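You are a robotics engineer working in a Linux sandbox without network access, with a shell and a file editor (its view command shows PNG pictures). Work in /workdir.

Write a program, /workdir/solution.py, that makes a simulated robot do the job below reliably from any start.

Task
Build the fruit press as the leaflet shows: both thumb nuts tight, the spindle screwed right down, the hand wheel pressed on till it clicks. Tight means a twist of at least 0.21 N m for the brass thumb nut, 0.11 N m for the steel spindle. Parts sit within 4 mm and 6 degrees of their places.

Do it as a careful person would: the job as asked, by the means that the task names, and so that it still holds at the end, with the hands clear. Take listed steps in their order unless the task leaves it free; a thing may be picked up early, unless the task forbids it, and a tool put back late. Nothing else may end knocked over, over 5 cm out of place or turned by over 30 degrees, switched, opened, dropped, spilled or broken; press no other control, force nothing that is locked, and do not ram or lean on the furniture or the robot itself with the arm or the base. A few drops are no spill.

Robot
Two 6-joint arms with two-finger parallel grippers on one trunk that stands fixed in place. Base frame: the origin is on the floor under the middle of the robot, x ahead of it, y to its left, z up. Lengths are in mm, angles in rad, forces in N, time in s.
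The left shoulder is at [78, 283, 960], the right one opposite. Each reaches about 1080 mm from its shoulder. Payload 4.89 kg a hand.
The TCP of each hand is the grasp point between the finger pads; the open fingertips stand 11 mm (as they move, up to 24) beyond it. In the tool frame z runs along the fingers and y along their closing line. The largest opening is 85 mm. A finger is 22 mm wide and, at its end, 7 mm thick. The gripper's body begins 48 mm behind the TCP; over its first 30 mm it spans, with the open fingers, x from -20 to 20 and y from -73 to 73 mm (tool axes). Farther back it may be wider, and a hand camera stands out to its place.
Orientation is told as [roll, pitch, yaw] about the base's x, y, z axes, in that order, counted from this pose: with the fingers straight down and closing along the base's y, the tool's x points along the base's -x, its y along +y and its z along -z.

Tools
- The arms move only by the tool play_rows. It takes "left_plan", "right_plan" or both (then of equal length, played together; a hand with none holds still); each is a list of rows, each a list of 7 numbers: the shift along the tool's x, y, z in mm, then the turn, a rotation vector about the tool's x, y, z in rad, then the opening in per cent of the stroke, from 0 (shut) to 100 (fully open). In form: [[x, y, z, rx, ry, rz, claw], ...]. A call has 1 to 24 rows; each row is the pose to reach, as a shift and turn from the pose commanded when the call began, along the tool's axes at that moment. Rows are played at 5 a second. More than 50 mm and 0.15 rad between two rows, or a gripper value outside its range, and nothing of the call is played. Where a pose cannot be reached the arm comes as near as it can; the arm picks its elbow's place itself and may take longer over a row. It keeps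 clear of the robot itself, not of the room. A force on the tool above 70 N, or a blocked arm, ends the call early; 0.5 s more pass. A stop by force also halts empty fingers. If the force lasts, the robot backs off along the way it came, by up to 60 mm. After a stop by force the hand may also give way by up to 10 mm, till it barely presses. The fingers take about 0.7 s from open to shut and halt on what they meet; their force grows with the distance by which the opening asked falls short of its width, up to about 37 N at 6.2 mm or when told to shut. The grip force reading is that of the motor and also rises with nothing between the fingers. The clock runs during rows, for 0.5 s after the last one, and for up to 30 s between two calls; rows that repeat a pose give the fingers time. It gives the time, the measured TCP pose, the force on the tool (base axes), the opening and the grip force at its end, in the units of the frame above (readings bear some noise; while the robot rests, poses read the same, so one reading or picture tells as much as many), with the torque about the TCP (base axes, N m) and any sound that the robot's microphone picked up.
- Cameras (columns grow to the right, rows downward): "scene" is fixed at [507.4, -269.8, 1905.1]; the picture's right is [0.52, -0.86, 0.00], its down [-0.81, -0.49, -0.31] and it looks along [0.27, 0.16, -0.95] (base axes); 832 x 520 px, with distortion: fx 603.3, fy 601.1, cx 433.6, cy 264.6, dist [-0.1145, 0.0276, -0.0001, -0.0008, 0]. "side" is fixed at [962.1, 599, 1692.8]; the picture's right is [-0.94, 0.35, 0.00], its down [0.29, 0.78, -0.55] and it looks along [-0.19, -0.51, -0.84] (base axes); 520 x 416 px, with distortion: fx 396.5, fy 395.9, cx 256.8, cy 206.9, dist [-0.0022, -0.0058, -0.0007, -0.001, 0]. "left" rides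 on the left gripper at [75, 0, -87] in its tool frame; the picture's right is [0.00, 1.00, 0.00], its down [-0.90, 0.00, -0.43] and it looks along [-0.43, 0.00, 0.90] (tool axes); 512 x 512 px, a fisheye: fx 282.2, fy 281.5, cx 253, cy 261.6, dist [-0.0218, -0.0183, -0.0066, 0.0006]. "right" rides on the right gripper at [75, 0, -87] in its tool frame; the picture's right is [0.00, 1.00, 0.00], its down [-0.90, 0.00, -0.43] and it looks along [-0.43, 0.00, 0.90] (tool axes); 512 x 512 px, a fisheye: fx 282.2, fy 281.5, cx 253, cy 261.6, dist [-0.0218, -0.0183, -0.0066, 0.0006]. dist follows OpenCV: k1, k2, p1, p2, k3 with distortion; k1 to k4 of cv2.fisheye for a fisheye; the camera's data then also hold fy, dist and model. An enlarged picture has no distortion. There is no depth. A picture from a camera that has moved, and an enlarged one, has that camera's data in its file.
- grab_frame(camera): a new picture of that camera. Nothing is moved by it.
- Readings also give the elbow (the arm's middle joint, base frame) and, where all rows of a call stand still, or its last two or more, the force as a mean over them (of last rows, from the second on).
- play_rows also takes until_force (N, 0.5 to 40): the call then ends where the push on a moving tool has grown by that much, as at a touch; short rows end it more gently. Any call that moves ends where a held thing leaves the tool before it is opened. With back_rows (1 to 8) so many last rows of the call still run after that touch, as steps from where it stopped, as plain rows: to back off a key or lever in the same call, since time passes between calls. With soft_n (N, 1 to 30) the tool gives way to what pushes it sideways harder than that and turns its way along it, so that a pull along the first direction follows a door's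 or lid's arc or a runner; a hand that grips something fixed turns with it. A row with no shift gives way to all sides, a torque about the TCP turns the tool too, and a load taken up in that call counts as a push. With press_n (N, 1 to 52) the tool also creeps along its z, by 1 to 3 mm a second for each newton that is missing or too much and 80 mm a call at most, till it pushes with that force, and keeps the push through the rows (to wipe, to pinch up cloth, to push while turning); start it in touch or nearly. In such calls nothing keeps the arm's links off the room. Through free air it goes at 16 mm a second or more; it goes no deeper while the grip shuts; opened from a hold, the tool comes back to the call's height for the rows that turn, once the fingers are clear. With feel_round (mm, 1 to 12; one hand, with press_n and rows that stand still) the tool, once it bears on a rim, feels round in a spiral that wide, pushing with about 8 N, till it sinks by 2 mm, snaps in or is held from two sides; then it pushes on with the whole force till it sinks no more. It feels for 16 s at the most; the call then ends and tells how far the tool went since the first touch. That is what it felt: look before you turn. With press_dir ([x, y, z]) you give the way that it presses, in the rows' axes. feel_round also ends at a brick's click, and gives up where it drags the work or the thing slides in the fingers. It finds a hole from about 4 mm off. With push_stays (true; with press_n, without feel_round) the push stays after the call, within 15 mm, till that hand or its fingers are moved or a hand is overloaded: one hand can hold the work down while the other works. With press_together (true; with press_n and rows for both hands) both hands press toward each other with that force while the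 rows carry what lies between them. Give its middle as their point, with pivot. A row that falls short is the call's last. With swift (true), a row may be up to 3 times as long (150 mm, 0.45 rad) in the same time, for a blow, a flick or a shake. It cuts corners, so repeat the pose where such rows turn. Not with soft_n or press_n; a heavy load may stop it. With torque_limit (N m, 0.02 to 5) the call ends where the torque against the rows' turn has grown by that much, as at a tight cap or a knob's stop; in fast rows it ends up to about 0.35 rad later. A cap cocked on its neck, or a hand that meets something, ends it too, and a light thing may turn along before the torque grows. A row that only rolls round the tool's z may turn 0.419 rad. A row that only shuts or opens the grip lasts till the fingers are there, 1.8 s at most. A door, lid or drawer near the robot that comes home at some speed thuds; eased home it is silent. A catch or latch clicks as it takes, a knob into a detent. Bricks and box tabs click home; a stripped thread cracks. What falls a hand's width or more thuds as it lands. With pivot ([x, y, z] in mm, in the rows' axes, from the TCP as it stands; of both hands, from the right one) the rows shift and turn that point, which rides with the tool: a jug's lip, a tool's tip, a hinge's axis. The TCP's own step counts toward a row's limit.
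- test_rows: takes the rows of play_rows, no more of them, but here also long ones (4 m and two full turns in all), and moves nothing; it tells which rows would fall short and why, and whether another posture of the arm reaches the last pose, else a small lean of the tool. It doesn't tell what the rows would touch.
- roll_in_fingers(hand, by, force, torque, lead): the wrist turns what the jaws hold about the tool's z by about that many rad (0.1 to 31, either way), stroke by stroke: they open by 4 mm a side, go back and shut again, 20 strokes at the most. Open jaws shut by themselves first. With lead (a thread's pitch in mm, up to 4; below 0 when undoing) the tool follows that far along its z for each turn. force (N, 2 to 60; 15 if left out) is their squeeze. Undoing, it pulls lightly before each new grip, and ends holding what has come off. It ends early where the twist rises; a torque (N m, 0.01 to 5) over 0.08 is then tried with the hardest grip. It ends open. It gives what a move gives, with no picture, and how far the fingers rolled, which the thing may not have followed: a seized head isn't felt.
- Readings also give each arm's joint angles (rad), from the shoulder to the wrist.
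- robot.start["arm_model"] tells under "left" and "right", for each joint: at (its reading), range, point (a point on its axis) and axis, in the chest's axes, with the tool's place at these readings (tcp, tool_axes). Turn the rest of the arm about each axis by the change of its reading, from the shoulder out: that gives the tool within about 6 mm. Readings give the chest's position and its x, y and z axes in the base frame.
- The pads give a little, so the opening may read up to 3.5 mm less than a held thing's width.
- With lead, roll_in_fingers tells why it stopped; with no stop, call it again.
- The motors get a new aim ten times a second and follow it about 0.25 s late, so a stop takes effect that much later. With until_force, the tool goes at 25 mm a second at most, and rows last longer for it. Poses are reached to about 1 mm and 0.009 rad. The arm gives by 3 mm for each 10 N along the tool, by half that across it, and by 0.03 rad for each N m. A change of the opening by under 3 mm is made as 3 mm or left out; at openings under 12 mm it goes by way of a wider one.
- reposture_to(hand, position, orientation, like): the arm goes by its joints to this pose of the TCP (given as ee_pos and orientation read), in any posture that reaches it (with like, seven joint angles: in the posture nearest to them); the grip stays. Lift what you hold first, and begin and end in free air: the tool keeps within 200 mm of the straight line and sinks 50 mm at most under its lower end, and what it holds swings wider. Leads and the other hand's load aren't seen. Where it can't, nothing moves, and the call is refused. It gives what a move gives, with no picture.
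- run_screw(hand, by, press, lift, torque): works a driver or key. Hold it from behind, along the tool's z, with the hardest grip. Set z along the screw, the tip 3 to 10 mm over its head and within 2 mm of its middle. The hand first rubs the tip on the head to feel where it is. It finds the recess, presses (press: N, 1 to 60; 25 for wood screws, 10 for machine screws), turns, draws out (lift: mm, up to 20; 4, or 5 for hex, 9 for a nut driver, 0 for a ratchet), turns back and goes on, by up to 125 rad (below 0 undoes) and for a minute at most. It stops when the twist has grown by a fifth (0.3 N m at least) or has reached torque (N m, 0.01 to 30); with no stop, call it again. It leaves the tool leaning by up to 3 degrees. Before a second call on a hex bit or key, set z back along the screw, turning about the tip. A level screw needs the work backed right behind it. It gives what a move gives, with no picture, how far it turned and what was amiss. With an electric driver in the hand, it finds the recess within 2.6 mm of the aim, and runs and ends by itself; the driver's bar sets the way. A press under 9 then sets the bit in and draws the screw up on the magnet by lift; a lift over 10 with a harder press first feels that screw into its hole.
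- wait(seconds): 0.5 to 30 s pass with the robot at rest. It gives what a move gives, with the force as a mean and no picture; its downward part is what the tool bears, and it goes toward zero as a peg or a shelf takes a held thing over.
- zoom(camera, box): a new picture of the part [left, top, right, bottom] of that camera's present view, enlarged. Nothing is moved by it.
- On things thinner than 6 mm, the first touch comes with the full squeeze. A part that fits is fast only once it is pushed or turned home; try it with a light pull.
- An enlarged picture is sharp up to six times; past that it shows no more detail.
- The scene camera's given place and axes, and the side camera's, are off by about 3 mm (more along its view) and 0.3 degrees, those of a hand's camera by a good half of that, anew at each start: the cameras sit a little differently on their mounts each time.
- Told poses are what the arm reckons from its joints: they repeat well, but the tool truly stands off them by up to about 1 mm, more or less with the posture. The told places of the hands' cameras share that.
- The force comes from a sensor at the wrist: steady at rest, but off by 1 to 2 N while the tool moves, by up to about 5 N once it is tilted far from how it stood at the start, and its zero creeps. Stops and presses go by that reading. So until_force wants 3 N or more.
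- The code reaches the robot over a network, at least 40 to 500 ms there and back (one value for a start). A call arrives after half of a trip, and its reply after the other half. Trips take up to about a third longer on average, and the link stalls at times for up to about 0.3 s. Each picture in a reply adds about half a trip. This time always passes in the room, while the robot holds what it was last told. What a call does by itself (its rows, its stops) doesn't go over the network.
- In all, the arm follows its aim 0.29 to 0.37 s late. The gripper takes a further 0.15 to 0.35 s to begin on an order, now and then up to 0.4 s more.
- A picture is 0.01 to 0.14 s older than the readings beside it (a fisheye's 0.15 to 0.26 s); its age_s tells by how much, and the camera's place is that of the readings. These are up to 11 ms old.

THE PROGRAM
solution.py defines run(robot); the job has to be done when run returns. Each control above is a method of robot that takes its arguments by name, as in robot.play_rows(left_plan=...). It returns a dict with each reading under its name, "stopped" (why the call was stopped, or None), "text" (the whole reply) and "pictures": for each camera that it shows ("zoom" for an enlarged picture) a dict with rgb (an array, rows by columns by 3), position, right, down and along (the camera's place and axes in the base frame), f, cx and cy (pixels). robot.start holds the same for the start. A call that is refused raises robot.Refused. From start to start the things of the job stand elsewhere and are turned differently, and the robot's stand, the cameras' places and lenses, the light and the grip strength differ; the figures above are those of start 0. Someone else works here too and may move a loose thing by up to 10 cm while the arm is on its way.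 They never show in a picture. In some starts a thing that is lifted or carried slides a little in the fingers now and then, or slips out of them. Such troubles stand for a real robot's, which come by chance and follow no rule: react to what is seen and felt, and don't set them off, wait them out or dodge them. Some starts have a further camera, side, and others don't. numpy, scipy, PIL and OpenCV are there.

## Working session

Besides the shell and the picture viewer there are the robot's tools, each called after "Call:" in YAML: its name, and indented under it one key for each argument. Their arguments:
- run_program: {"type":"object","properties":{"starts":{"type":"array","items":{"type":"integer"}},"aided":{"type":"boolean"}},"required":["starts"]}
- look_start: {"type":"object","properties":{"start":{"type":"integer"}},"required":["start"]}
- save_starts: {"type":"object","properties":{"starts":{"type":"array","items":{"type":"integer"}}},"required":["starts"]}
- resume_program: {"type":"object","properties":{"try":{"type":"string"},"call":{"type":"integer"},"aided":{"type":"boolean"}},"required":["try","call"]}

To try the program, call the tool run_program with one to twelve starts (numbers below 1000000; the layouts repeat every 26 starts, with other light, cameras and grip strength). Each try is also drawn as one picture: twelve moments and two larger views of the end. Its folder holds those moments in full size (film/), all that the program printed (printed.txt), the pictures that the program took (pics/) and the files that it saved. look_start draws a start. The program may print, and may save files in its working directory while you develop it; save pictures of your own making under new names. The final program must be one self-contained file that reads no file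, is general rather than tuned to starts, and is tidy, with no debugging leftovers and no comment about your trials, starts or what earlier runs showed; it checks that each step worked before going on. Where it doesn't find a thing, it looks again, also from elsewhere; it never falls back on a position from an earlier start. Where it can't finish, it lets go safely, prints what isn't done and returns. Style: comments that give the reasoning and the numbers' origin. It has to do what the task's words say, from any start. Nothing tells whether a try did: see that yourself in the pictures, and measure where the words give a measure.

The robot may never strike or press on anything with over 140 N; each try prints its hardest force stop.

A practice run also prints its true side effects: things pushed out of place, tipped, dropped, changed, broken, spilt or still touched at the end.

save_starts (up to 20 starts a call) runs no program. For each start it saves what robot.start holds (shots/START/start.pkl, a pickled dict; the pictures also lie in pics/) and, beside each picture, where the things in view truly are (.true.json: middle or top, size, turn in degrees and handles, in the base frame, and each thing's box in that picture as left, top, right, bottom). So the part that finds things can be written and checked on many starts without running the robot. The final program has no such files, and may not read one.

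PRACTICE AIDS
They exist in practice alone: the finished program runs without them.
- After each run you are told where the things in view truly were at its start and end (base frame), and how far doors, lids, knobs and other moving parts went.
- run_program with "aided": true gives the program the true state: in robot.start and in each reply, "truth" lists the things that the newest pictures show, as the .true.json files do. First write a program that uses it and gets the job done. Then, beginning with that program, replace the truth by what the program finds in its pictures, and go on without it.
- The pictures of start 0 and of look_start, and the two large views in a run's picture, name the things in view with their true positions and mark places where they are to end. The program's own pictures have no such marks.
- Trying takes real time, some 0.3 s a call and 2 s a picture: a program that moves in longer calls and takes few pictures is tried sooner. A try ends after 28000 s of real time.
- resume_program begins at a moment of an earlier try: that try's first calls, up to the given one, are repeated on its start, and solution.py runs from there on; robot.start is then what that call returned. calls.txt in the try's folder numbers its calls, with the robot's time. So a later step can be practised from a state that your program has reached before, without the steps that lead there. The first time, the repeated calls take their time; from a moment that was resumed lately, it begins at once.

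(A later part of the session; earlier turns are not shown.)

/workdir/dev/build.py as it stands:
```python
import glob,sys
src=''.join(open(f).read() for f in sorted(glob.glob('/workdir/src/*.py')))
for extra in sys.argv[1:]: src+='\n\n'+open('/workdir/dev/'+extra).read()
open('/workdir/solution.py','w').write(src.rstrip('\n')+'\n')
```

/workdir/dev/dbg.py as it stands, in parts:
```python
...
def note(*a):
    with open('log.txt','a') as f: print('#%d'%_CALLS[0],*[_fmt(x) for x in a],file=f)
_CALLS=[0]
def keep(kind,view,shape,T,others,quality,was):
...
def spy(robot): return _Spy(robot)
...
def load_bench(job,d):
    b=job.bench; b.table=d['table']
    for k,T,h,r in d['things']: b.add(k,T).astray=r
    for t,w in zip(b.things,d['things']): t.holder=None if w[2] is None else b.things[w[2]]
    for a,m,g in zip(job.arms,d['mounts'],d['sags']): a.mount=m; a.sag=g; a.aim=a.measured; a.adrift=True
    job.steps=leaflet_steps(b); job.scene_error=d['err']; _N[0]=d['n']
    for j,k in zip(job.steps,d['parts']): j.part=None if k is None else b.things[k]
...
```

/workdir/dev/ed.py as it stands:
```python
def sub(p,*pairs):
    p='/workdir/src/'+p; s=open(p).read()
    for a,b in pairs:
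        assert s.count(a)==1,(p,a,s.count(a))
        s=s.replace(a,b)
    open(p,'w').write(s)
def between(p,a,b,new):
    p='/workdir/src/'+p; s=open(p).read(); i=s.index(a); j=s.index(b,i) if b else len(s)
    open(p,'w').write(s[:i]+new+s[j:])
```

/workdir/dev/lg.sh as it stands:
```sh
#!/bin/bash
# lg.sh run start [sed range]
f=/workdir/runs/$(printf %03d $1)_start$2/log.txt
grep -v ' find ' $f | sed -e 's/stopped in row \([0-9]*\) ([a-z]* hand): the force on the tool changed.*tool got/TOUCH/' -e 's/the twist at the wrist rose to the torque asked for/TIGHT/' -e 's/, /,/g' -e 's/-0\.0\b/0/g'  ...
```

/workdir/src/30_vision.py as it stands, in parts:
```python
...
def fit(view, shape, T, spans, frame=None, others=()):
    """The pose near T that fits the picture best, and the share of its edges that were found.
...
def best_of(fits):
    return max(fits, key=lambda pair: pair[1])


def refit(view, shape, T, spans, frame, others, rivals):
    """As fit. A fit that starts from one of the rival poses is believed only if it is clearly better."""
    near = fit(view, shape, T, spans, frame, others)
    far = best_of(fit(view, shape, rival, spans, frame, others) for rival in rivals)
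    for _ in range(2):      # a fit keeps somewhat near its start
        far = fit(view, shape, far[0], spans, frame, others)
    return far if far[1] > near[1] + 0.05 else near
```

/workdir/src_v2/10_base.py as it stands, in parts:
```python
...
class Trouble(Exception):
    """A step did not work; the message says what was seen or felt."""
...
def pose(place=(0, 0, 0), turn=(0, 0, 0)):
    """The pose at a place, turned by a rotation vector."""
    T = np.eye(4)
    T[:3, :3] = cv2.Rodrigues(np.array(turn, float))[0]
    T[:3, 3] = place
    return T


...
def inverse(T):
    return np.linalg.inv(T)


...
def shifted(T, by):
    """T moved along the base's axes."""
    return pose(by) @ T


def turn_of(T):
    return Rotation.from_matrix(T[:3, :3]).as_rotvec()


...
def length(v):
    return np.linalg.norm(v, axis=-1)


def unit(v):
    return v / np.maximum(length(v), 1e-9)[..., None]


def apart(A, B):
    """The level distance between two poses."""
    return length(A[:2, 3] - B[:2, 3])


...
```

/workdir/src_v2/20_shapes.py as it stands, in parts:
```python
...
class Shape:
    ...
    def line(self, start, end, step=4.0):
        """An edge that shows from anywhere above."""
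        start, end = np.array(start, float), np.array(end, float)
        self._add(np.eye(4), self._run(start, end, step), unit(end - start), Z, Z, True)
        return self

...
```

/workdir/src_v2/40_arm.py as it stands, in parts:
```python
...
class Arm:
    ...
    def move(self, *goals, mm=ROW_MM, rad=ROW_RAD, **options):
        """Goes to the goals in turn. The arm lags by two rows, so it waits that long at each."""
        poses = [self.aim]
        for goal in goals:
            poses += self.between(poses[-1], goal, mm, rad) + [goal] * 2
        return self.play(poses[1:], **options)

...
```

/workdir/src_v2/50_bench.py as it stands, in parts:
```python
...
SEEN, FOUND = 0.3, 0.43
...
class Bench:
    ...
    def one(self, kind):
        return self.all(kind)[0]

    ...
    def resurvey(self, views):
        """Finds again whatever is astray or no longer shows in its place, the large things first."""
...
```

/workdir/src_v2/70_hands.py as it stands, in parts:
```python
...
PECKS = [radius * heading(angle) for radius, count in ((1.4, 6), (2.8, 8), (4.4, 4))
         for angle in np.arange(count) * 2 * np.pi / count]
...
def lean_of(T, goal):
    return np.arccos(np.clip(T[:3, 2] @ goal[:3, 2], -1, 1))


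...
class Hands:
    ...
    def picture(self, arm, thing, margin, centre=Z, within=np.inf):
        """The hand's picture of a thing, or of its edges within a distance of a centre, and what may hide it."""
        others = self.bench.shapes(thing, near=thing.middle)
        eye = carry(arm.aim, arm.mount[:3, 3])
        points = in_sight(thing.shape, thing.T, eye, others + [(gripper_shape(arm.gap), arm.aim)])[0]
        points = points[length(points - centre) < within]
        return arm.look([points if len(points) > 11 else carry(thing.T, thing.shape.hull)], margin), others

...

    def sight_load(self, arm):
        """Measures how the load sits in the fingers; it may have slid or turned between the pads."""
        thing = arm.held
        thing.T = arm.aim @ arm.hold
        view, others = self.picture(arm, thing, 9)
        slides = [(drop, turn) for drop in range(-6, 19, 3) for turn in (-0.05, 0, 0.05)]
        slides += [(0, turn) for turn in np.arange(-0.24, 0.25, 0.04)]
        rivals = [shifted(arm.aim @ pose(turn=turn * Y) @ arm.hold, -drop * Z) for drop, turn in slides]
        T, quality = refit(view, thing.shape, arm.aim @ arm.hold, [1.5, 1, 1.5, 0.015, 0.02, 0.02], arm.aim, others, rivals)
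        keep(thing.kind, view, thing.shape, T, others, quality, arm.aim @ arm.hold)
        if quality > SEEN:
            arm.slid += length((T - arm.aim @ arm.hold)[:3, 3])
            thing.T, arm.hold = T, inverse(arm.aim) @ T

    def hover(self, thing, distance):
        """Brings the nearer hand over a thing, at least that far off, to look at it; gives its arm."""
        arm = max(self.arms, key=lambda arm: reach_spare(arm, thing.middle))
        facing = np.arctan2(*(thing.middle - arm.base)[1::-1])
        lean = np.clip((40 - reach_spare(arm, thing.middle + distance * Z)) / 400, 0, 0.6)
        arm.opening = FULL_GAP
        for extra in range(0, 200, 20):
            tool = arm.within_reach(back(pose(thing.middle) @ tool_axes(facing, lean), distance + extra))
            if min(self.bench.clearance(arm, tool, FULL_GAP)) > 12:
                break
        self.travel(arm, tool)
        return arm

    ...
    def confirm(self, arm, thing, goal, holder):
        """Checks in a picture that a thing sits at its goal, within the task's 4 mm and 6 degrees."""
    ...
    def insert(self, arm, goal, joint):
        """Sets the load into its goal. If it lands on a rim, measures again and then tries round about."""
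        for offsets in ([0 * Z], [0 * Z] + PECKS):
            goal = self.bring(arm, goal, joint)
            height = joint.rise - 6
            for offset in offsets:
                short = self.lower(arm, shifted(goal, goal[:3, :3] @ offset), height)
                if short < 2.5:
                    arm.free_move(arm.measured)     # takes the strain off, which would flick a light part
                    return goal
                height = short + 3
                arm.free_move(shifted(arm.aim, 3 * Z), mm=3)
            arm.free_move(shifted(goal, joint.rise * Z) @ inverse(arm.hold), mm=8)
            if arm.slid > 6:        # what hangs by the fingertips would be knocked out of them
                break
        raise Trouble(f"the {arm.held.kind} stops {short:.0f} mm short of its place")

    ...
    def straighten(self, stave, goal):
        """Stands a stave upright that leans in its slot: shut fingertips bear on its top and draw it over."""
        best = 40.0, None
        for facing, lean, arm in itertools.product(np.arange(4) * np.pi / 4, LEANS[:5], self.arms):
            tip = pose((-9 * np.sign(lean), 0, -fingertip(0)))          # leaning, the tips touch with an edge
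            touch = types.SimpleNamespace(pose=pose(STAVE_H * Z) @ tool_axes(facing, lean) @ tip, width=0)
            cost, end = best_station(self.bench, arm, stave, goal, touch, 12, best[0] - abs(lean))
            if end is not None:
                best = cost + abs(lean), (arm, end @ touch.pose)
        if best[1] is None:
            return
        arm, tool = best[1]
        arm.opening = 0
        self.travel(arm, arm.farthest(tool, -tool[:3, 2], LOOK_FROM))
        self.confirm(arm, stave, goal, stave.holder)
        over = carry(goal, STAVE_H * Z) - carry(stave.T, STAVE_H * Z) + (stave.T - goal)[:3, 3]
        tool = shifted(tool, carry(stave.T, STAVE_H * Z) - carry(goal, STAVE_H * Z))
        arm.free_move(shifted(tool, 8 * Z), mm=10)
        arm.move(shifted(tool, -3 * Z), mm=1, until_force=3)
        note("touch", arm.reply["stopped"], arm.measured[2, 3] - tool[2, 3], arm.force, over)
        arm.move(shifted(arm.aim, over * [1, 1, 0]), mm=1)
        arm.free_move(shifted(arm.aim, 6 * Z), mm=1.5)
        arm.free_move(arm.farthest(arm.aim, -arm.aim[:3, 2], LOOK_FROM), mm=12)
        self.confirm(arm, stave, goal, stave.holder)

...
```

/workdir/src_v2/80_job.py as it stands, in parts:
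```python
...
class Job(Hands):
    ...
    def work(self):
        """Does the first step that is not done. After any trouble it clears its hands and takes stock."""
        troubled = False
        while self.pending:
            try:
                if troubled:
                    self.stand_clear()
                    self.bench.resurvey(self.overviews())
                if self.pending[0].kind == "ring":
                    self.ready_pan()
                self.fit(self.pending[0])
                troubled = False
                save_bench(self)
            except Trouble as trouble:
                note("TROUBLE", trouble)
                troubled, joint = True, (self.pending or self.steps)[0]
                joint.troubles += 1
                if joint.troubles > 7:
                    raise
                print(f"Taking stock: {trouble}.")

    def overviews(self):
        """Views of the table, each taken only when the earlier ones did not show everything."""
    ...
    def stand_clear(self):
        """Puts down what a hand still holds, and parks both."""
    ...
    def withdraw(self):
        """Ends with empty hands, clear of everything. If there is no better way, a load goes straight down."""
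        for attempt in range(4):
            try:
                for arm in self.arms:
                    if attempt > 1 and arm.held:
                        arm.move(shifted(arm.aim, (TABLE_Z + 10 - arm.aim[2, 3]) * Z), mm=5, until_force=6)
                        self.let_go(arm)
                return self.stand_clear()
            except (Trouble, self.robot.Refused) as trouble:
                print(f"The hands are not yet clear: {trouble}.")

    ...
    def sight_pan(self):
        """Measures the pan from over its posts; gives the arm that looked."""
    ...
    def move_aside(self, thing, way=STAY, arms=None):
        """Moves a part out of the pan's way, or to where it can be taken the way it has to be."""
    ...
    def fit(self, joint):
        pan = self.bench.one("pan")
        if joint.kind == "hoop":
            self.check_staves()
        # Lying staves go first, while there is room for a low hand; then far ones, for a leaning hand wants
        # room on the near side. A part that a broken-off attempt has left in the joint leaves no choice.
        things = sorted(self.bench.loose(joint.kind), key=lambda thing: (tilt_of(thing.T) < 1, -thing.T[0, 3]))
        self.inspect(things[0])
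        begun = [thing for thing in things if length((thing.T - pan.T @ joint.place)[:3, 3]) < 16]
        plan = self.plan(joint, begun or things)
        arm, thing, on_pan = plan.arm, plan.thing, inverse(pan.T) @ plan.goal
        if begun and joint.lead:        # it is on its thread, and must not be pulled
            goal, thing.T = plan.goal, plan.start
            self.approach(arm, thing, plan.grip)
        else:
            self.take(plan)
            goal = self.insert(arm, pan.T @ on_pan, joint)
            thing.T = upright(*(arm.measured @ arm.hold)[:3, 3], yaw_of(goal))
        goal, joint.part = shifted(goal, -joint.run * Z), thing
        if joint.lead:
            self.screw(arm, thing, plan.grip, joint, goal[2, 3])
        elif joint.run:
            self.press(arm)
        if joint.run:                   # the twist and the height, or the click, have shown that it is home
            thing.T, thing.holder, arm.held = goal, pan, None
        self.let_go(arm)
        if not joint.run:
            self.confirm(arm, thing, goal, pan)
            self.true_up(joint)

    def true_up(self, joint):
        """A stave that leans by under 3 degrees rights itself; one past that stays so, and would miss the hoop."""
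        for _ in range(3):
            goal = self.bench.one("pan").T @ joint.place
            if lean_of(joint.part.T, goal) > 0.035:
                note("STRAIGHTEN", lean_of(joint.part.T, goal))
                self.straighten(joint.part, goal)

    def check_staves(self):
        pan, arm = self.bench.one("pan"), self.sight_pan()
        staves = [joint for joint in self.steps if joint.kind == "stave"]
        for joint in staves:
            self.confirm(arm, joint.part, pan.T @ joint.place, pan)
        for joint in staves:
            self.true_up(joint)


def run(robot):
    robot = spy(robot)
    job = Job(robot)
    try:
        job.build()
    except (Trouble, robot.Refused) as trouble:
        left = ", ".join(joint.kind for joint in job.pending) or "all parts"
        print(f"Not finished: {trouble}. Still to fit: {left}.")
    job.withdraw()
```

```bash
cd /workdir && python3 - <<'EOF'
exec(open('dev/ed.py').read())
between('30_vision.py','def refit(',None,'''def refit(view, shape, T, spans, frame, others, rivals, doubt=0.0):
    """As fit. A fit that starts from one of the rival poses is believed only if it is clearly better.

    With doubt it has to be better by so much more where it is turned by 0.04 rad or over.
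    """
    near = fit(view, shape, T, spans, frame, others)
    far = best_of(fit(view, shape, rival, spans, frame, others) for rival in rivals)
    for _ in range(2):      # a fit keeps somewhat near its start
        far = fit(view, shape, far[0], spans, frame, others)
    turned = min(1, length(turn_of(inverse(near[0]) @ far[0])) / 0.04)
    return far if far[1] > near[1] + 0.05 + doubt * turned else near
''')
between('70_hands.py','    def sight_load(','    def hover(','''    def sight_load(self, arm):
        """Measures how the load sits in the fingers; it may have slid or turned between the pads."""
        thing, level = arm.held, unit(arm.aim[:3, 0] * [1, 1, 0])
        thing.T = arm.aim @ arm.hold
        view, others = self.picture(arm, thing, 9)
        slides = [(-drop * Z, turn) for drop in range(-6, 19, 3) for turn in (-0.05, 0, 0.05)]
        slides += [(0 * Z, turn) for turn in np.arange(-0.24, 0.25, 0.04)] + [(by * level, 0) for by in (-3.5, 3.5)]
        rivals = [shifted(arm.aim @ pose(turn=turn * Y) @ arm.hold, shift) for shift, turn in slides]
        # A turn is doubted: a slight one can lay two edges of a face that is seen edge-on onto one clear line.
        T, quality = refit(view, thing.shape, thing.T, [1.5, 1, 1.5, 0.015, 0.02, 0.02], arm.aim, others, rivals, 0.07)
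        keep(thing.kind, view, thing.shape, T, others, quality, arm.aim @ arm.hold)
        if quality > SEEN:
            hold = inverse(arm.aim) @ T
            arm.slid += length((inverse(hold) - inverse(arm.hold))[:3, 3])
            thing.T, arm.hold = T, hold

''')
sub('70_hands.py',
('''        for offsets in ([0 * Z], [0 * Z] + PECKS):
''','''        # A slide along the line of sight hardly shows. On its rim a ring stops 6 mm short, a stave over 9.
        home = {"ring": 3.0, "stave": 6.0}.get(arm.held.kind, 4.0)
        for offsets in ([0 * Z], [0 * Z] + PECKS):
'''),
('''                if short < 2.5:
''','''                if short < home:
'''),
('''        arm.move(shifted(arm.aim, over * [1, 1, 0]), mm=1)
''','''        bearing = shifted(arm.aim, -1.2 * Z)        # the arm gives by that much at 4 N
        arm.move(bearing, shifted(bearing, over * [1, 1, 0]), mm=1)
        note("drawn", arm.force)
'''))
sub('80_job.py',
('''        if joint.kind == "hoop":
            self.check_staves()
''','''        if joint.kind == "hoop":
            self.check_staves()
'''))
between('80_job.py','    def true_up(','def run(','''    def true_up(self, joint):
        """A stave that leans by under 3 degrees rights itself; one past that stays so, and would miss the hoop."""
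        goal = self.bench.one("pan").T @ joint.place
        for tries_left in (2, 1, 0):
            if lean_of(joint.part.T, goal) < 0.035:
                return
            note("STRAIGHTEN", lean_of(joint.part.T, goal))
            if tries_left:
                self.straighten(joint.part, goal)
        joint.part.holder = None        # so that it is taken out and set in afresh
        raise Trouble("a stave stays leaning in its slot")

    def check_staves(self):
        """Sees to it that all staves stand free and upright for the hoop."""
        pan, hoop = self.bench.one("pan"), self.bench.one("hoop")
        if apart(hoop.T, pan.T) < 100:      # it did not go down on them
            self.move_aside(hoop)
        arm = self.sight_pan()
        staves = [joint for joint in self.steps if joint.kind == "stave"]
        for joint in staves:
            self.confirm(arm, joint.part, pan.T @ joint.place, pan)
        for joint in staves:
            self.true_up(joint)


''')
sub('80_job.py',
('''            except Trouble as trouble:
                note("TROUBLE", trouble)''','''            except (Trouble, self.robot.Refused) as trouble:
                note("TROUBLE", trouble)'''),
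('''    except (Trouble, robot.Refused) as trouble:
        left =''','''    except Exception as trouble:        # whatever it is, the hands must still let go and get clear
        note(__import__("traceback").format_exc())
        left ='''))
EOF
cat > dev/res.py <<'EOF'
def resumed(robot,run,s,bench,call):
    st=_pickle.load(open(f'/workdir/shots/{s%26}/start.pkl','rb'))
    robot=spy(robot); _CALLS[0]=call
    robot.start={**robot.start,'arm_model':st['arm_model'],'pictures':st['pictures']}
    job=Job(robot); load_bench(job,_pickle.load(open(f'/workdir/runs/{run:03d}_start{s}/bench{bench}.pkl','rb')))
    return job
EOF
cat > dev/x5.py <<'EOF'
def run(robot):
    job=resumed(robot,20,36,241,299)
    hoop=job.bench.one('hoop'); hoop.T=pose((770.6,-2.3,868),np.radians([-1.1,0.8,47.3]))
    job.steps=job.steps[:10]
    job.stand_clear(); job.bench.resurvey(job.overviews())
    job.work(); job.withdraw()
EOF
ls shots | tr '\n' ' '; python3 dev/build.py dbg.py res.py x5.py
```

```text
0 1 10 11 12 13 14 15 16 17 18 19 2 3 35 4 5 6 7 8 9 
```

Call:
save_starts:
  starts: [36]

```text
shots/36: start.pkl, pics/000_scene.true.json, pics/000_right.true.json, pics/000_left.true.json, pics/000_side.true.json
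```

```bash
cd /workdir && sed -i 's/{s%26}/{s}/' dev/res.py && python3 dev/build.py dbg.py res.py x5.py
```

```text
(no output)
```

Call:
resume_program:
  try: "020_start36"
  call: 299
  aided: true

```text
start 36: the program ran to its end; ended at 897 s after 70 calls; force stops 0; side effects: none; picture: runs/022_start36/film.png
truly, at the start (base frame, mm): green press pan middle [845.0, -4.0, 839.0], turned -88.0 degrees; slotted basket ring middle [927.0, -190.0, 748.0], turned -88.0 degrees; oak stave middle [801.0, 282.0, 795.0], turned -1.0 degrees; oak stave middle [801.0, 240.0, 795.0], turned -1.0 degrees; oak stave middle [800.0, 198.0, 795.0], turned -1.0 degrees; oak stave middle [800.0, 156.0, 795.0], turned -1.0 degrees; oak stave middle [920.0, 324.0, 795.0], turned -9.0 degrees; oak stave middle [913.0, 283.0, 795.0], turned -9.0 degrees; oak stave middle [906.0, 241.0, 795.0], turned -9.0 degrees; oak stave middle [899.0, 200.0, 795.0], turned -9.0 degrees; steel top hoop middle [908.0, -433.0, 747.0], turned -169.0 degrees; press plate middle [790.0, -176.0, 792.0], turned -86.0 degrees; green cross bar middle [707.0, 256.0, 750.0], turned 109.0 degrees; brass thumb nut middle [683.0, -196.0, 747.0], turned 121.0 degrees; brass thumb nut middle [677.0, -116.0, 747.0], turned -49.0 degrees; steel spindle middle [814.0, -287.0, 779.0], turned -73.0 degrees
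truly, at the end (base frame, mm): green press pan middle [760.0, -3.0, 839.0], turned -87.0 degrees; slotted basket ring middle [771.0, -3.0, 784.0], turned -88.0 degrees; oak stave middle [768.0, 47.0, 826.0], turned 2.0 degrees; oak stave middle [734.0, 32.0, 826.0], turned 48.0 degrees; oak stave middle [721.0, -4.0, 826.0], turned -88.0 degrees; oak stave middle [737.0, -40.0, 826.0], turned -43.0 degrees; oak stave middle [773.0, -53.0, 826.0], turned -178.0 degrees; oak stave middle [808.0, -36.0, 826.0], turned 47.0 degrees; oak stave middle [821.0, 0.0, 826.0], turned -88.0 degrees; oak stave middle [805.0, 35.0, 826.0], turned -43.0 degrees; steel top hoop middle [771.0, -2.0, 870.0], turned -93.0 degrees; press plate middle [790.0, -176.0, 792.0], turned -86.0 degrees; green cross bar middle [707.0, 256.0, 750.0], turned 109.0 degrees; brass thumb nut middle [683.0, -196.0, 747.0], turned 121.0 degrees; brass thumb nut middle [677.0, -116.0, 747.0], turned -49.0 degrees; steel spindle middle [814.0, -287.0, 779.0], turned -73.0 degrees
```

```bash
cd /workdir; dev/lg.sh 22 36 | grep -v scene | cut -c1-170; cat runs/022_start36/printed.txt; ls runs | tail -3
```

```text
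#310 lost []
#310 cost 0.56
#310 PLAN aside hoop right 0.00 19 [870.7,-411.3,740,0,0,0]
#313 see 72 hoop 0.56 [770.5,-2.7,868,-1.2,0.6,32.3] d [-0.1,-0.4,0,0,0,0]  TILT7
#316 gripped 19.50 [-0.4,-0.7,0.3]
#320 see 73 hoop 0.71 [870.4,-410.3,753.8,0.7,0.3,0] d [-0.2,0.4,-2.5,0.9,0.4,-0.1]  TILT2
#322 lowered None 2.63 [-2,-0.9,5.7] 19.20
#326 see 74 hoop 0.77 [872.5,-411.1,740,0.2,0.2,0] d [1.8,0.2,0,0.2,0.2,0] 
#328 see 75 pan 0.81 [770.2,-3,740.1,0,0,-87.4] d [0.4,-0.5,0.1,0,0,0.2] 
#329 see 76 stave 0.77 [772.6,-53.1,779.6,-5.6,-0.3,2] d [0.1,-0.1,0.6,-5.6,-0.4,-0.5]  TILT6
#330 see 77 stave 0.89 [807.4,-36.4,779.7,-0.1,0.1,47.3] d [0.3,0.4,0.7,-0.1,0,-0.2] 
#331 see 78 stave 0.74 [820.1,-0.3,779.4,-0.1,0.2,92.4] d [0,0.6,0.4,-0.2,0.1,-0.1] 
#332 see 79 stave 0.74 [803.7,34.3,779.5,0.1,0.4,137] d [-0.2,0.5,0.5,-0.2,0.2,-0.6] 
#333 see 80 stave 0.77 [768,46.9,779.5,0.1,-0.2,-178] d [0.1,0,0.5,-0.1,-0.1,-0.6] 
#334 see 81 stave 0.86 [733.8,31.2,779.8,-0.2,-0.3,-132.4] d [0.5,0.5,0.8,-0.3,0,0] 
#335 see 82 stave 0.74 [720.6,-4.6,779.5,-0.2,-0.1,-87.7] d [0.4,0.7,0.5,-0.2,0.1,-0.2] 
#336 see 83 stave 0.78 [736.1,-39.4,779.6,-0.1,0,-43.1] d [-0.4,0.5,0.6,-0.1,0,-0.6] 
#336 STRAIGHTEN 0.10
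#340 see 84 stave 0.80 [771.9,-53.1,779.4,-5.4,-0.1,2.4] d [-0.5,-0.2,0.4,-5.4,-0.2,-0.2]  TILT6
#342 touch TOUCH -0.13 [0.5,0.3,1.5] [0.29,-8.91,0.42]
#343 drawn [0.5,-0.2,3.5]
#346 see 85 stave 0.83 [771.8,-53.3,779.2,-0.1,0.1,2.3] d [-0.7,-0.3,0.2,-0.1,0.1,-0.2] 
#346 cost 0.81
#346 PLAN hoop right 0.00 19
#351 see 86 hoop 0.74 [872.4,-410.4,738.6,0,0,165] d [1.7,1,-1.4,0,0,0] 
#354 gripped 19.20 [-0.8,-0.5,-0.1]
#359 see 87 hoop 0.80 [770.7,-3.5,893.7,0.2,0.2,-132.4] d [0.2,0.1,1.3,0.2,-0.4,0] 
#360 see 88 ring 0.72 [770.7,-2.8,777.1,0,0,92.3] d [0.5,0.3,1.1,0,0,-0.2] 
#362 lowered None 0.37 [-1.1,-0.4,2.8] 19.20
#366 see 89 hoop 0.78 [770.5,-2.2,862.9,0.4,-0.9,-132.7] d [-0.1,0.6,-0.1,-0.5,-0.6,0] 
020_start61
020_start66
022_start36
```

```bash
cd /workdir
for f in runs/01[6-9]_*/log.txt runs/020_*/log.txt; do grep -n -E "held thing left|slipped out" $f | while IFS=: read n rest; do echo "$f ${rest:0:100}"; head -n $n $f | grep -E "PLAN|gripped" | tail -2 | cut -c1-80 | tr '\n' '|'; echo; done; done; grep "#42 " runs/020_start36/texts.txt | cut -c1-400; sed -n 22,41p runs/020_start36/log.txt | grep -E "ring" | cut -c1-150
cat > dev/x5.py <<'EOF'
def run(robot):
    job=resumed(robot,20,36,241,299)
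    hoop=job.bench.one('hoop'); hoop.T=pose((770.6,-2.3,868),np.radians([-1.1,0.8,47.3]))
    job.steps=job.steps[:10]
    job.straighten=lambda *a:None
    job.stand_clear()
    job.work(); job.withdraw()
EOF
python3 dev/build.py dbg.py res.py x5.py
```

```text
runs/016_start4/log.txt #415 TROUBLE the right arm was stopped on its way: stopped in row 6 (right hand): the held thing lef
#407 PLAN spindle right 0.00 26 0.93|#413 gripped 25.90 [-2.1, -0.3, -0.5]|
runs/019_start32/log.txt #332 TROUBLE the right arm was stopped on its way: stopped in row 6 (right hand): the held thing lef
#326 PLAN spindle right 0.00 26|#331 gripped 25.60 [0.7, 0.8, 0.3]|
runs/019_start40/log.txt #289 lowered stopped in row 9 (left hand): the held thing left the tool; the commanded pose is now t
#256 PLAN bar left 0.00 28|#263 gripped 28.10 [-0.7, -0.2, -0.7]|
runs/019_start40/log.txt #289 TROUBLE the bar slipped out of the fingers
#256 PLAN bar left 0.00 28|#263 gripped 28.10 [-0.7, -0.2, -0.7]|
runs/020_start26/log.txt #308 TROUBLE the right arm was stopped on its way: stopped in row 7 (right hand): the held thing lef
#301 PLAN spindle right 0.00 26|#307 gripped 25.50 [-0.1, -0.1, 1.0]|
runs/020_start27/log.txt #151 TROUBLE the right arm was stopped on its way: stopped in row 4 (right hand): the held thing lef
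#142 PLAN stave right 0.79 8|#149 gripped 8.00 [1.0, -0.2, 0.4]|
runs/020_start27/log.txt #495 TROUBLE the right arm was stopped on its way: stopped in row 6 (right hand): the held thing lef
#487 PLAN wheel right 0.00 25|#493 gripped 24.80 [0.9, 0.2, 1.0]|
runs/020_start27/log.txt #516 TROUBLE the right arm was stopped on its way: stopped in row 4 (right hand): the held thing lef
#508 PLAN wheel right 0.00 25|#514 gripped 24.50 [0.9, 1.2, 0.7]|
runs/020_start36/log.txt #42 TROUBLE the right arm was stopped on its way: stopped in row 12 (right hand): the held thing lef
#34 PLAN ring right 0.00 18|#40 gripped 18.00 [-0.5, 0.1, 0.5]|
runs/020_start44/log.txt #205 TROUBLE the right arm was stopped on its way: stopped in row 4 (right hand): the held thing lef
#197 PLAN hoop right 0.00 19|#203 gripped 19.20 [0.2, -0.6, 0.8]|
runs/020_start44/log.txt #392 TROUBLE the right arm was stopped on its way: stopped in row 4 (right hand): the held thing lef
#384 PLAN wheel right 0.00 25|#390 gripped 25.00 [1.2, -0.1, 1.2]|
runs/020_start61/log.txt #277 TROUBLE the right arm was stopped on its way: stopped in row 5 (right hand): the held thing lef
#269 PLAN hoop right 0.00 19|#275 gripped 19.10 [-0.1, 0.1, 0.4]|
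#42 play_rows {} clock: 99.5 | heard: thud | stopped in row 12 (right hand): the held thing left the tool; the commanded pose is now the measured one
#37 see 4 ring 0.62 [927.1, -189.9, 740.1, 0.0, 0.0, 46.7] d [-0.1, -0.6, 0.1, 0.0, 0.0, -0.1] 
#56 scene ring 0.00 [927.1, -189.9, 740.0, 0.0, 0.0, 46.7]
#56 scene ring 0.10 [770.3, -1.9, 776.0, 0.0, 0.0, 92.6]
#56 find ring [942.5, -46.8, 740.0, 0.0, 0.0, 23.0] 0.73
```

Call:
resume_program:
  try: "020_start36"
  call: 299
  aided: true

```text
start 36: the program ran to its end; ended at 916 s after 91 calls; force stops 0; side effects: none; picture: runs/023_start36/film.png
truly, at the start (base frame, mm): green press pan middle [845.0, -4.0, 839.0], turned -88.0 degrees; slotted basket ring middle [927.0, -190.0, 748.0], turned -88.0 degrees; oak stave middle [801.0, 282.0, 795.0], turned -1.0 degrees; oak stave middle [801.0, 240.0, 795.0], turned -1.0 degrees; oak stave middle [800.0, 198.0, 795.0], turned -1.0 degrees; oak stave middle [800.0, 156.0, 795.0], turned -1.0 degrees; oak stave middle [920.0, 324.0, 795.0], turned -9.0 degrees; oak stave middle [913.0, 283.0, 795.0], turned -9.0 degrees; oak stave middle [906.0, 241.0, 795.0], turned -9.0 degrees; oak stave middle [899.0, 200.0, 795.0], turned -9.0 degrees; steel top hoop middle [908.0, -433.0, 747.0], turned -169.0 degrees; press plate middle [790.0, -176.0, 792.0], turned -86.0 degrees; green cross bar middle [707.0, 256.0, 750.0], turned 109.0 degrees; brass thumb nut middle [683.0, -196.0, 747.0], turned 121.0 degrees; brass thumb nut middle [677.0, -116.0, 747.0], turned -49.0 degrees; steel spindle middle [814.0, -287.0, 779.0], turned -73.0 degrees
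truly, at the end (base frame, mm): green press pan middle [760.0, -3.0, 839.0], turned -87.0 degrees; slotted basket ring middle [771.0, -3.0, 784.0], turned -88.0 degrees; oak stave middle [768.0, 47.0, 826.0], turned 2.0 degrees; oak stave middle [734.0, 31.0, 826.0], turned 48.0 degrees; oak stave middle [721.0, -5.0, 826.0], turned -88.0 degrees; oak stave middle [737.0, -40.0, 826.0], turned -43.0 degrees; oak stave middle [773.0, -53.0, 826.0], turned -178.0 degrees; oak stave middle [808.0, -37.0, 826.0], turned 47.0 degrees; oak stave middle [821.0, 0.0, 826.0], turned -88.0 degrees; oak stave middle [805.0, 34.0, 826.0], turned -43.0 degrees; steel top hoop middle [771.0, -3.0, 870.0], turned -91.0 degrees; press plate middle [790.0, -176.0, 792.0], turned -86.0 degrees; green cross bar middle [707.0, 256.0, 750.0], turned 109.0 degrees; brass thumb nut middle [683.0, -196.0, 747.0], turned 121.0 degrees; brass thumb nut middle [677.0, -116.0, 747.0], turned -49.0 degrees; steel spindle middle [814.0, -287.0, 779.0], turned -73.0 degrees
Taking stock: a stave stays leaning in its slot.
```

```bash
cd /workdir; dev/lg.sh 23 36 | sed -n '/STRAIGHTEN/,$p' | grep -E -v "scene (rack|bar|wheel|plate|block|nut|pan)" | cut -c1-150 | head -22; cat runs/020_start36/pics/../calls.txt | sed -n 38,46p; ls runs/020_start36/film; dev/lg.sh 20 27 | sed -n '/#151 /,/#200 /p' | grep -E "stave|lost" | cut -c1-140
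```

```text
#333 STRAIGHTEN 0.10
#333 STRAIGHTEN 0.10
#333 STRAIGHTEN 0.10
#333 TROUBLE a stave stays leaning in its slot
#344 scene stave 0.48 [773,-53.3,779.5,-5.6,-0.3,2]
#344 scene hoop 0.72 [872.5,-410.1,740,0,0,0]
#344 lost []
#344 cost 6.44
#344 PLAN stave right 0.52 8
#346 see 86 stave 0.89 [772.9,-53.1,779.5,-5.6,-0.3,2.3] d [0.1,0.4,0,0,0,0.2]  TILT6
#349 gripped 8.00 [-0.6,0.4,-1.1]
#352 see 87 stave 0.82 [772,-52.7,806.8,0.2,0,2.7] d [-0.4,0.3,-0.6,0.2,0.1,0.1] 
#353 see 88 ring 0.86 [770.4,-2.4,775.9,0,0,92.2] d [-0.1,1,-0.1,0,0,-0.4] 
#355 lowered None 0.29 [-2,0.6,2] 8.00
#359 see 89 stave 0.77 [772.5,-52.9,779.4,-0.3,0,2.1] d [0.2,-0.5,0.4,-0.3,0,0] 
#361 see 90 pan 0.81 [770.6,-3.1,740,0,0,-87.4] d [0.2,-0.7,0,0,0,0.4] 
#362 see 91 stave 0.82 [773.3,-52.7,779.6,-0.1,0,2.2] d [0.4,0.4,0.6,-0.1,0,-0.4] 
#363 see 92 stave 0.90 [807.9,-36.7,779.5,-0.1,0.1,47.3] d [0.3,0.1,0.5,-0.1,0.1,-0.3] 
#364 see 93 stave 0.74 [820.5,-0.3,779.5,-0.1,0.2,92.4] d [-0.1,0.5,0.5,-0.2,0.1,-0.2] 
#365 see 94 stave 0.75 [804.2,34.2,779.4,0.1,0.3,137] d [-0.1,0.4,0.4,-0.2,0.1,-0.6] 
#366 see 95 stave 0.79 [768.4,46.8,779.6,0.2,0,-177.9] d [0.1,0,0.6,0,-0.1,-0.5] 
#367 see 96 stave 0.86 [734.2,31,779.6,-0.2,-0.3,-132.4] d [0.6,0.4,0.6,-0.3,0,0] 
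38 89.7 s play_rows
39 92.3 s play_rows
40 94.0 s play_rows
41 95.9 s play_rows
42 99.5 s play_rows
43 101.3 s play_rows
44 103.7 s play_rows
45 105.2 s play_rows
46 110.5 s play_rows
00_0s.png
01_47s.png
02_79s.png
03_101s.png
04_141s.png
05_185s.png
06_244s.png
07_305s.png
08_379s.png
09_468s.png
10_618s.png
11_756s.png
#165 scene stave 0.72 [904.6,80.4,748,-0.1,0,18.6]
#165 scene stave 0.29 [807.6,-187,779,0,0,1.8]
#165 scene stave 0.73 [904.6,80.7,748,0,0,18.5]
#165 lost []
#165 PLAN stave right -0.26 30
#168 see 40 stave 0.81 [753,173.7,748,0,0.2,167.5] d [-0.4,1.2,0,-0.1,0,0] 
#176 see 41 stave 0.83 [808,-185.6,806.7,0.4,-0.4,1.7] d [0.7,0.3,-0.4,0.4,-0.5,0.1] 
#183 see 43 stave 0.92 [806.8,-187.6,779.8,-0.1,0,0.8] d [0.2,0,0.8,-0.1,0,0.3] 
#183 PLAN stave right 0.00 8
#186 see 44 stave 0.76 [734.7,91.6,748,-0.2,0,-12.3] d [-0.5,1.1,0,-0.2,0.1,0.3] 
#193 see 45 stave 0.80 [841.3,-172.9,806.8,0.2,-0.3,45.5] d [0.1,-0.2,-0.2,0.1,-0.3,-0.1] 
#200 see 47 stave 0.73 [842.1,-173.4,779.5,-0.2,-0.1,45.5] d [0.4,-0.3,0.5,-0.1,-0.2,0] 
```

```bash
cd /workdir && for s in 38 44 61; do echo == $s; dev/lg.sh 20 $s | grep -v -E "scene .* 0\.[4-9]" | grep -B3 -A4 -E "TROUBLE.*(the force|does not show)" | cut -c1-160; done; grep -E " find " runs/020_start38/log.txt runs/020_start44/log.txt | grep -v "#1[0-9] " | cut -c1-120
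```

```text
== 38
== 44
== 61
#414 cost 7.82
#414 PLAN aside spindle right -1.26 26 [725.1,-338.9,746,0,0,-75.1]
#417 see 121 spindle 0.01 [779.8,-378.6,752.9,108.5,-32.2,108.5] d [-13.1,-9,0,0,0,-2.2] ERR[-94,26,1] TILT78
#417 TROUBLE the spindle does not show where it should be
#429 scene spindle 0.01 [793,-369.4,752.9,109.9,-30.3,109.9]
#429 scene spindle 0.25 [728.2,-340,746,0,0,-0.1]
#429 lost ['spindle']
#441 scene spindle 0.00 [793.1,-369.9,752.9,109.9,-30.3,109.9]
runs/020_start38/log.txt:#221 find hoop [857.8, -505.7, 740.0, 0.0, 0.0, 0.0] 0.79
runs/020_start44/log.txt:#215 find hoop [803.3, -508.6, 740.0, 0.0, 0.0, 0.0] 0.74
runs/020_start44/log.txt:#277 find bar [796.4, 356.6, 740.0, 0.0, 0.0, -1.2] 0.91
runs/020_start44/log.txt:#402 find wheel [656.1, -454.5, 740.0, 0.0, 0.0, 0.0] 0.93
```

```bash
cd /workdir && for s in 38 44; do echo == $s; grep -B3 -A0 -E "TROUBLE.*the force" runs/020_start$s/log.txt | cut -c1-150; done; echo == 61; dev/lg.sh 20 61 | sed -n '/PLAN spindle/,$p' | grep -v -E "scene (pan|rack|bar|wheel|plate|block|nut|hoop)" | cut -c1-150 | head -60; grep -c . runs/020_start61/log.txt; cat runs/020_start61/printed.txt | cut -c1-200
```

```text
== 38
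#205 cost 0.84
#205 PLAN hoop right 0.00 19
#208 see 51 hoop 0.84 [903.4, -484.5, 738.8, 0.0, 0.0, 165.0] d [-1.5, 1.1, -1.2, 0.0, 0.0, -0.0] 
#210 TROUBLE the right arm was stopped on its way: stopped in row 5 (right hand): the force on the tool changed by as much as was asked; the commanded
== 44
#261 cost 1.32
#261 PLAN bar left -0.26 28
#265 see 78 bar 0.90 [715.5, 341.9, 740.1, 0.0, 0.0, 1.0] d [0.9, 0.7, 0.1, 0.0, 0.0, 0.1] 
#267 TROUBLE the left arm was stopped on its way: stopped in row 4 (left hand): the force on the tool changed by as much as was asked; the commanded p
== 61
#461 PLAN spindle right 0.00 26
#465 see 136 spindle 0.81 [723.6,-336.9,746,0,0,-0.1] d [-1.5,-0.2,0,0,0,0] 
#468 gripped 26.00 [-0.2,0.4,0.6]
#471 see 137 spindle 0.89 [784.7,-67.9,948.9,-0.9,0.6,14] d [-0.2,-0.4,0,-0.6,0.4,0] 
#472 see 138 bar 0.69 [787.4,-69.6,905,0,0,89.2] d [2.1,-1.8,0,0,0,0] 
#475 lowered None -0.81 [-0.5,0.9,-0.6] 26.00
#480 see 139 spindle 0.93 [787.4,-69,893.5,0,0,14.2] d [-0.5,0.2,3.1,0,0,0] 
#480 screwed None 18.33 5.51 5.69
#485 see 140 spindle 0.90 [787.2,-69.2,888.3,0,0,14.2] d [-0.2,-0.2,0.3,0,0,0] 
#485 screwed None 18.33 0.34 5.17
#489 see 141 spindle 0.93 [787.3,-68.9,888.1,0,0,14.2] d [0,0.3,0.1,0,0,0] 
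#489 screwed TIGHT 1.36 0.08 0.26
#491 cost 0.12
#491 PLAN wheel right 0.00 25
#494 see 142 wheel 0.89 [680,-502.8,740,0,0,-15] d [0.2,4,0,0,0,0] 
#497 gripped 24.80 [0.2,-0.1,0.7]
#501 see 143 wheel 0.81 [786.8,-69.8,979.2,-0.5,0.7,14.3] d [-0.7,-0.2,0.6,-0.2,0.4,0] 
#502 see 144 bar 0.82 [787.4,-69,905,0,0,88.9] d [0,0.6,0,0,0,-0.3] 
#504 lowered None -0.02 [0.4,0.4,3.4] 24.80
#506 pressed [787.8,-68.9,942.1,0.2,-0.6,13.9] [-6.8,-3.9,36.6] snap
269
Taking stock: the stave stops 11 mm short of its place.
Taking stock: the stave stops 11 mm short of its place.
Taking stock: the stave stops 11 mm short of its place.
Taking stock: the stave stops 10 mm short of its place.
Taking stock: the right arm was stopped on its way: stopped in row 5 (right hand): the held thing left the tool; the commanded pose is now the measured one.
Taking stock: the spindle does not show where it should be.
```

```bash
cd /workdir && python3 dev/build.py dbg.py && python3 -c "import ast;ast.parse(open('solution.py').read())" && rm -rf src_v3 && cp -r src src_v3; df -h /workdir | tail -1
```

```text
/dev/vda        252G  5.3G   76G   7% /
```

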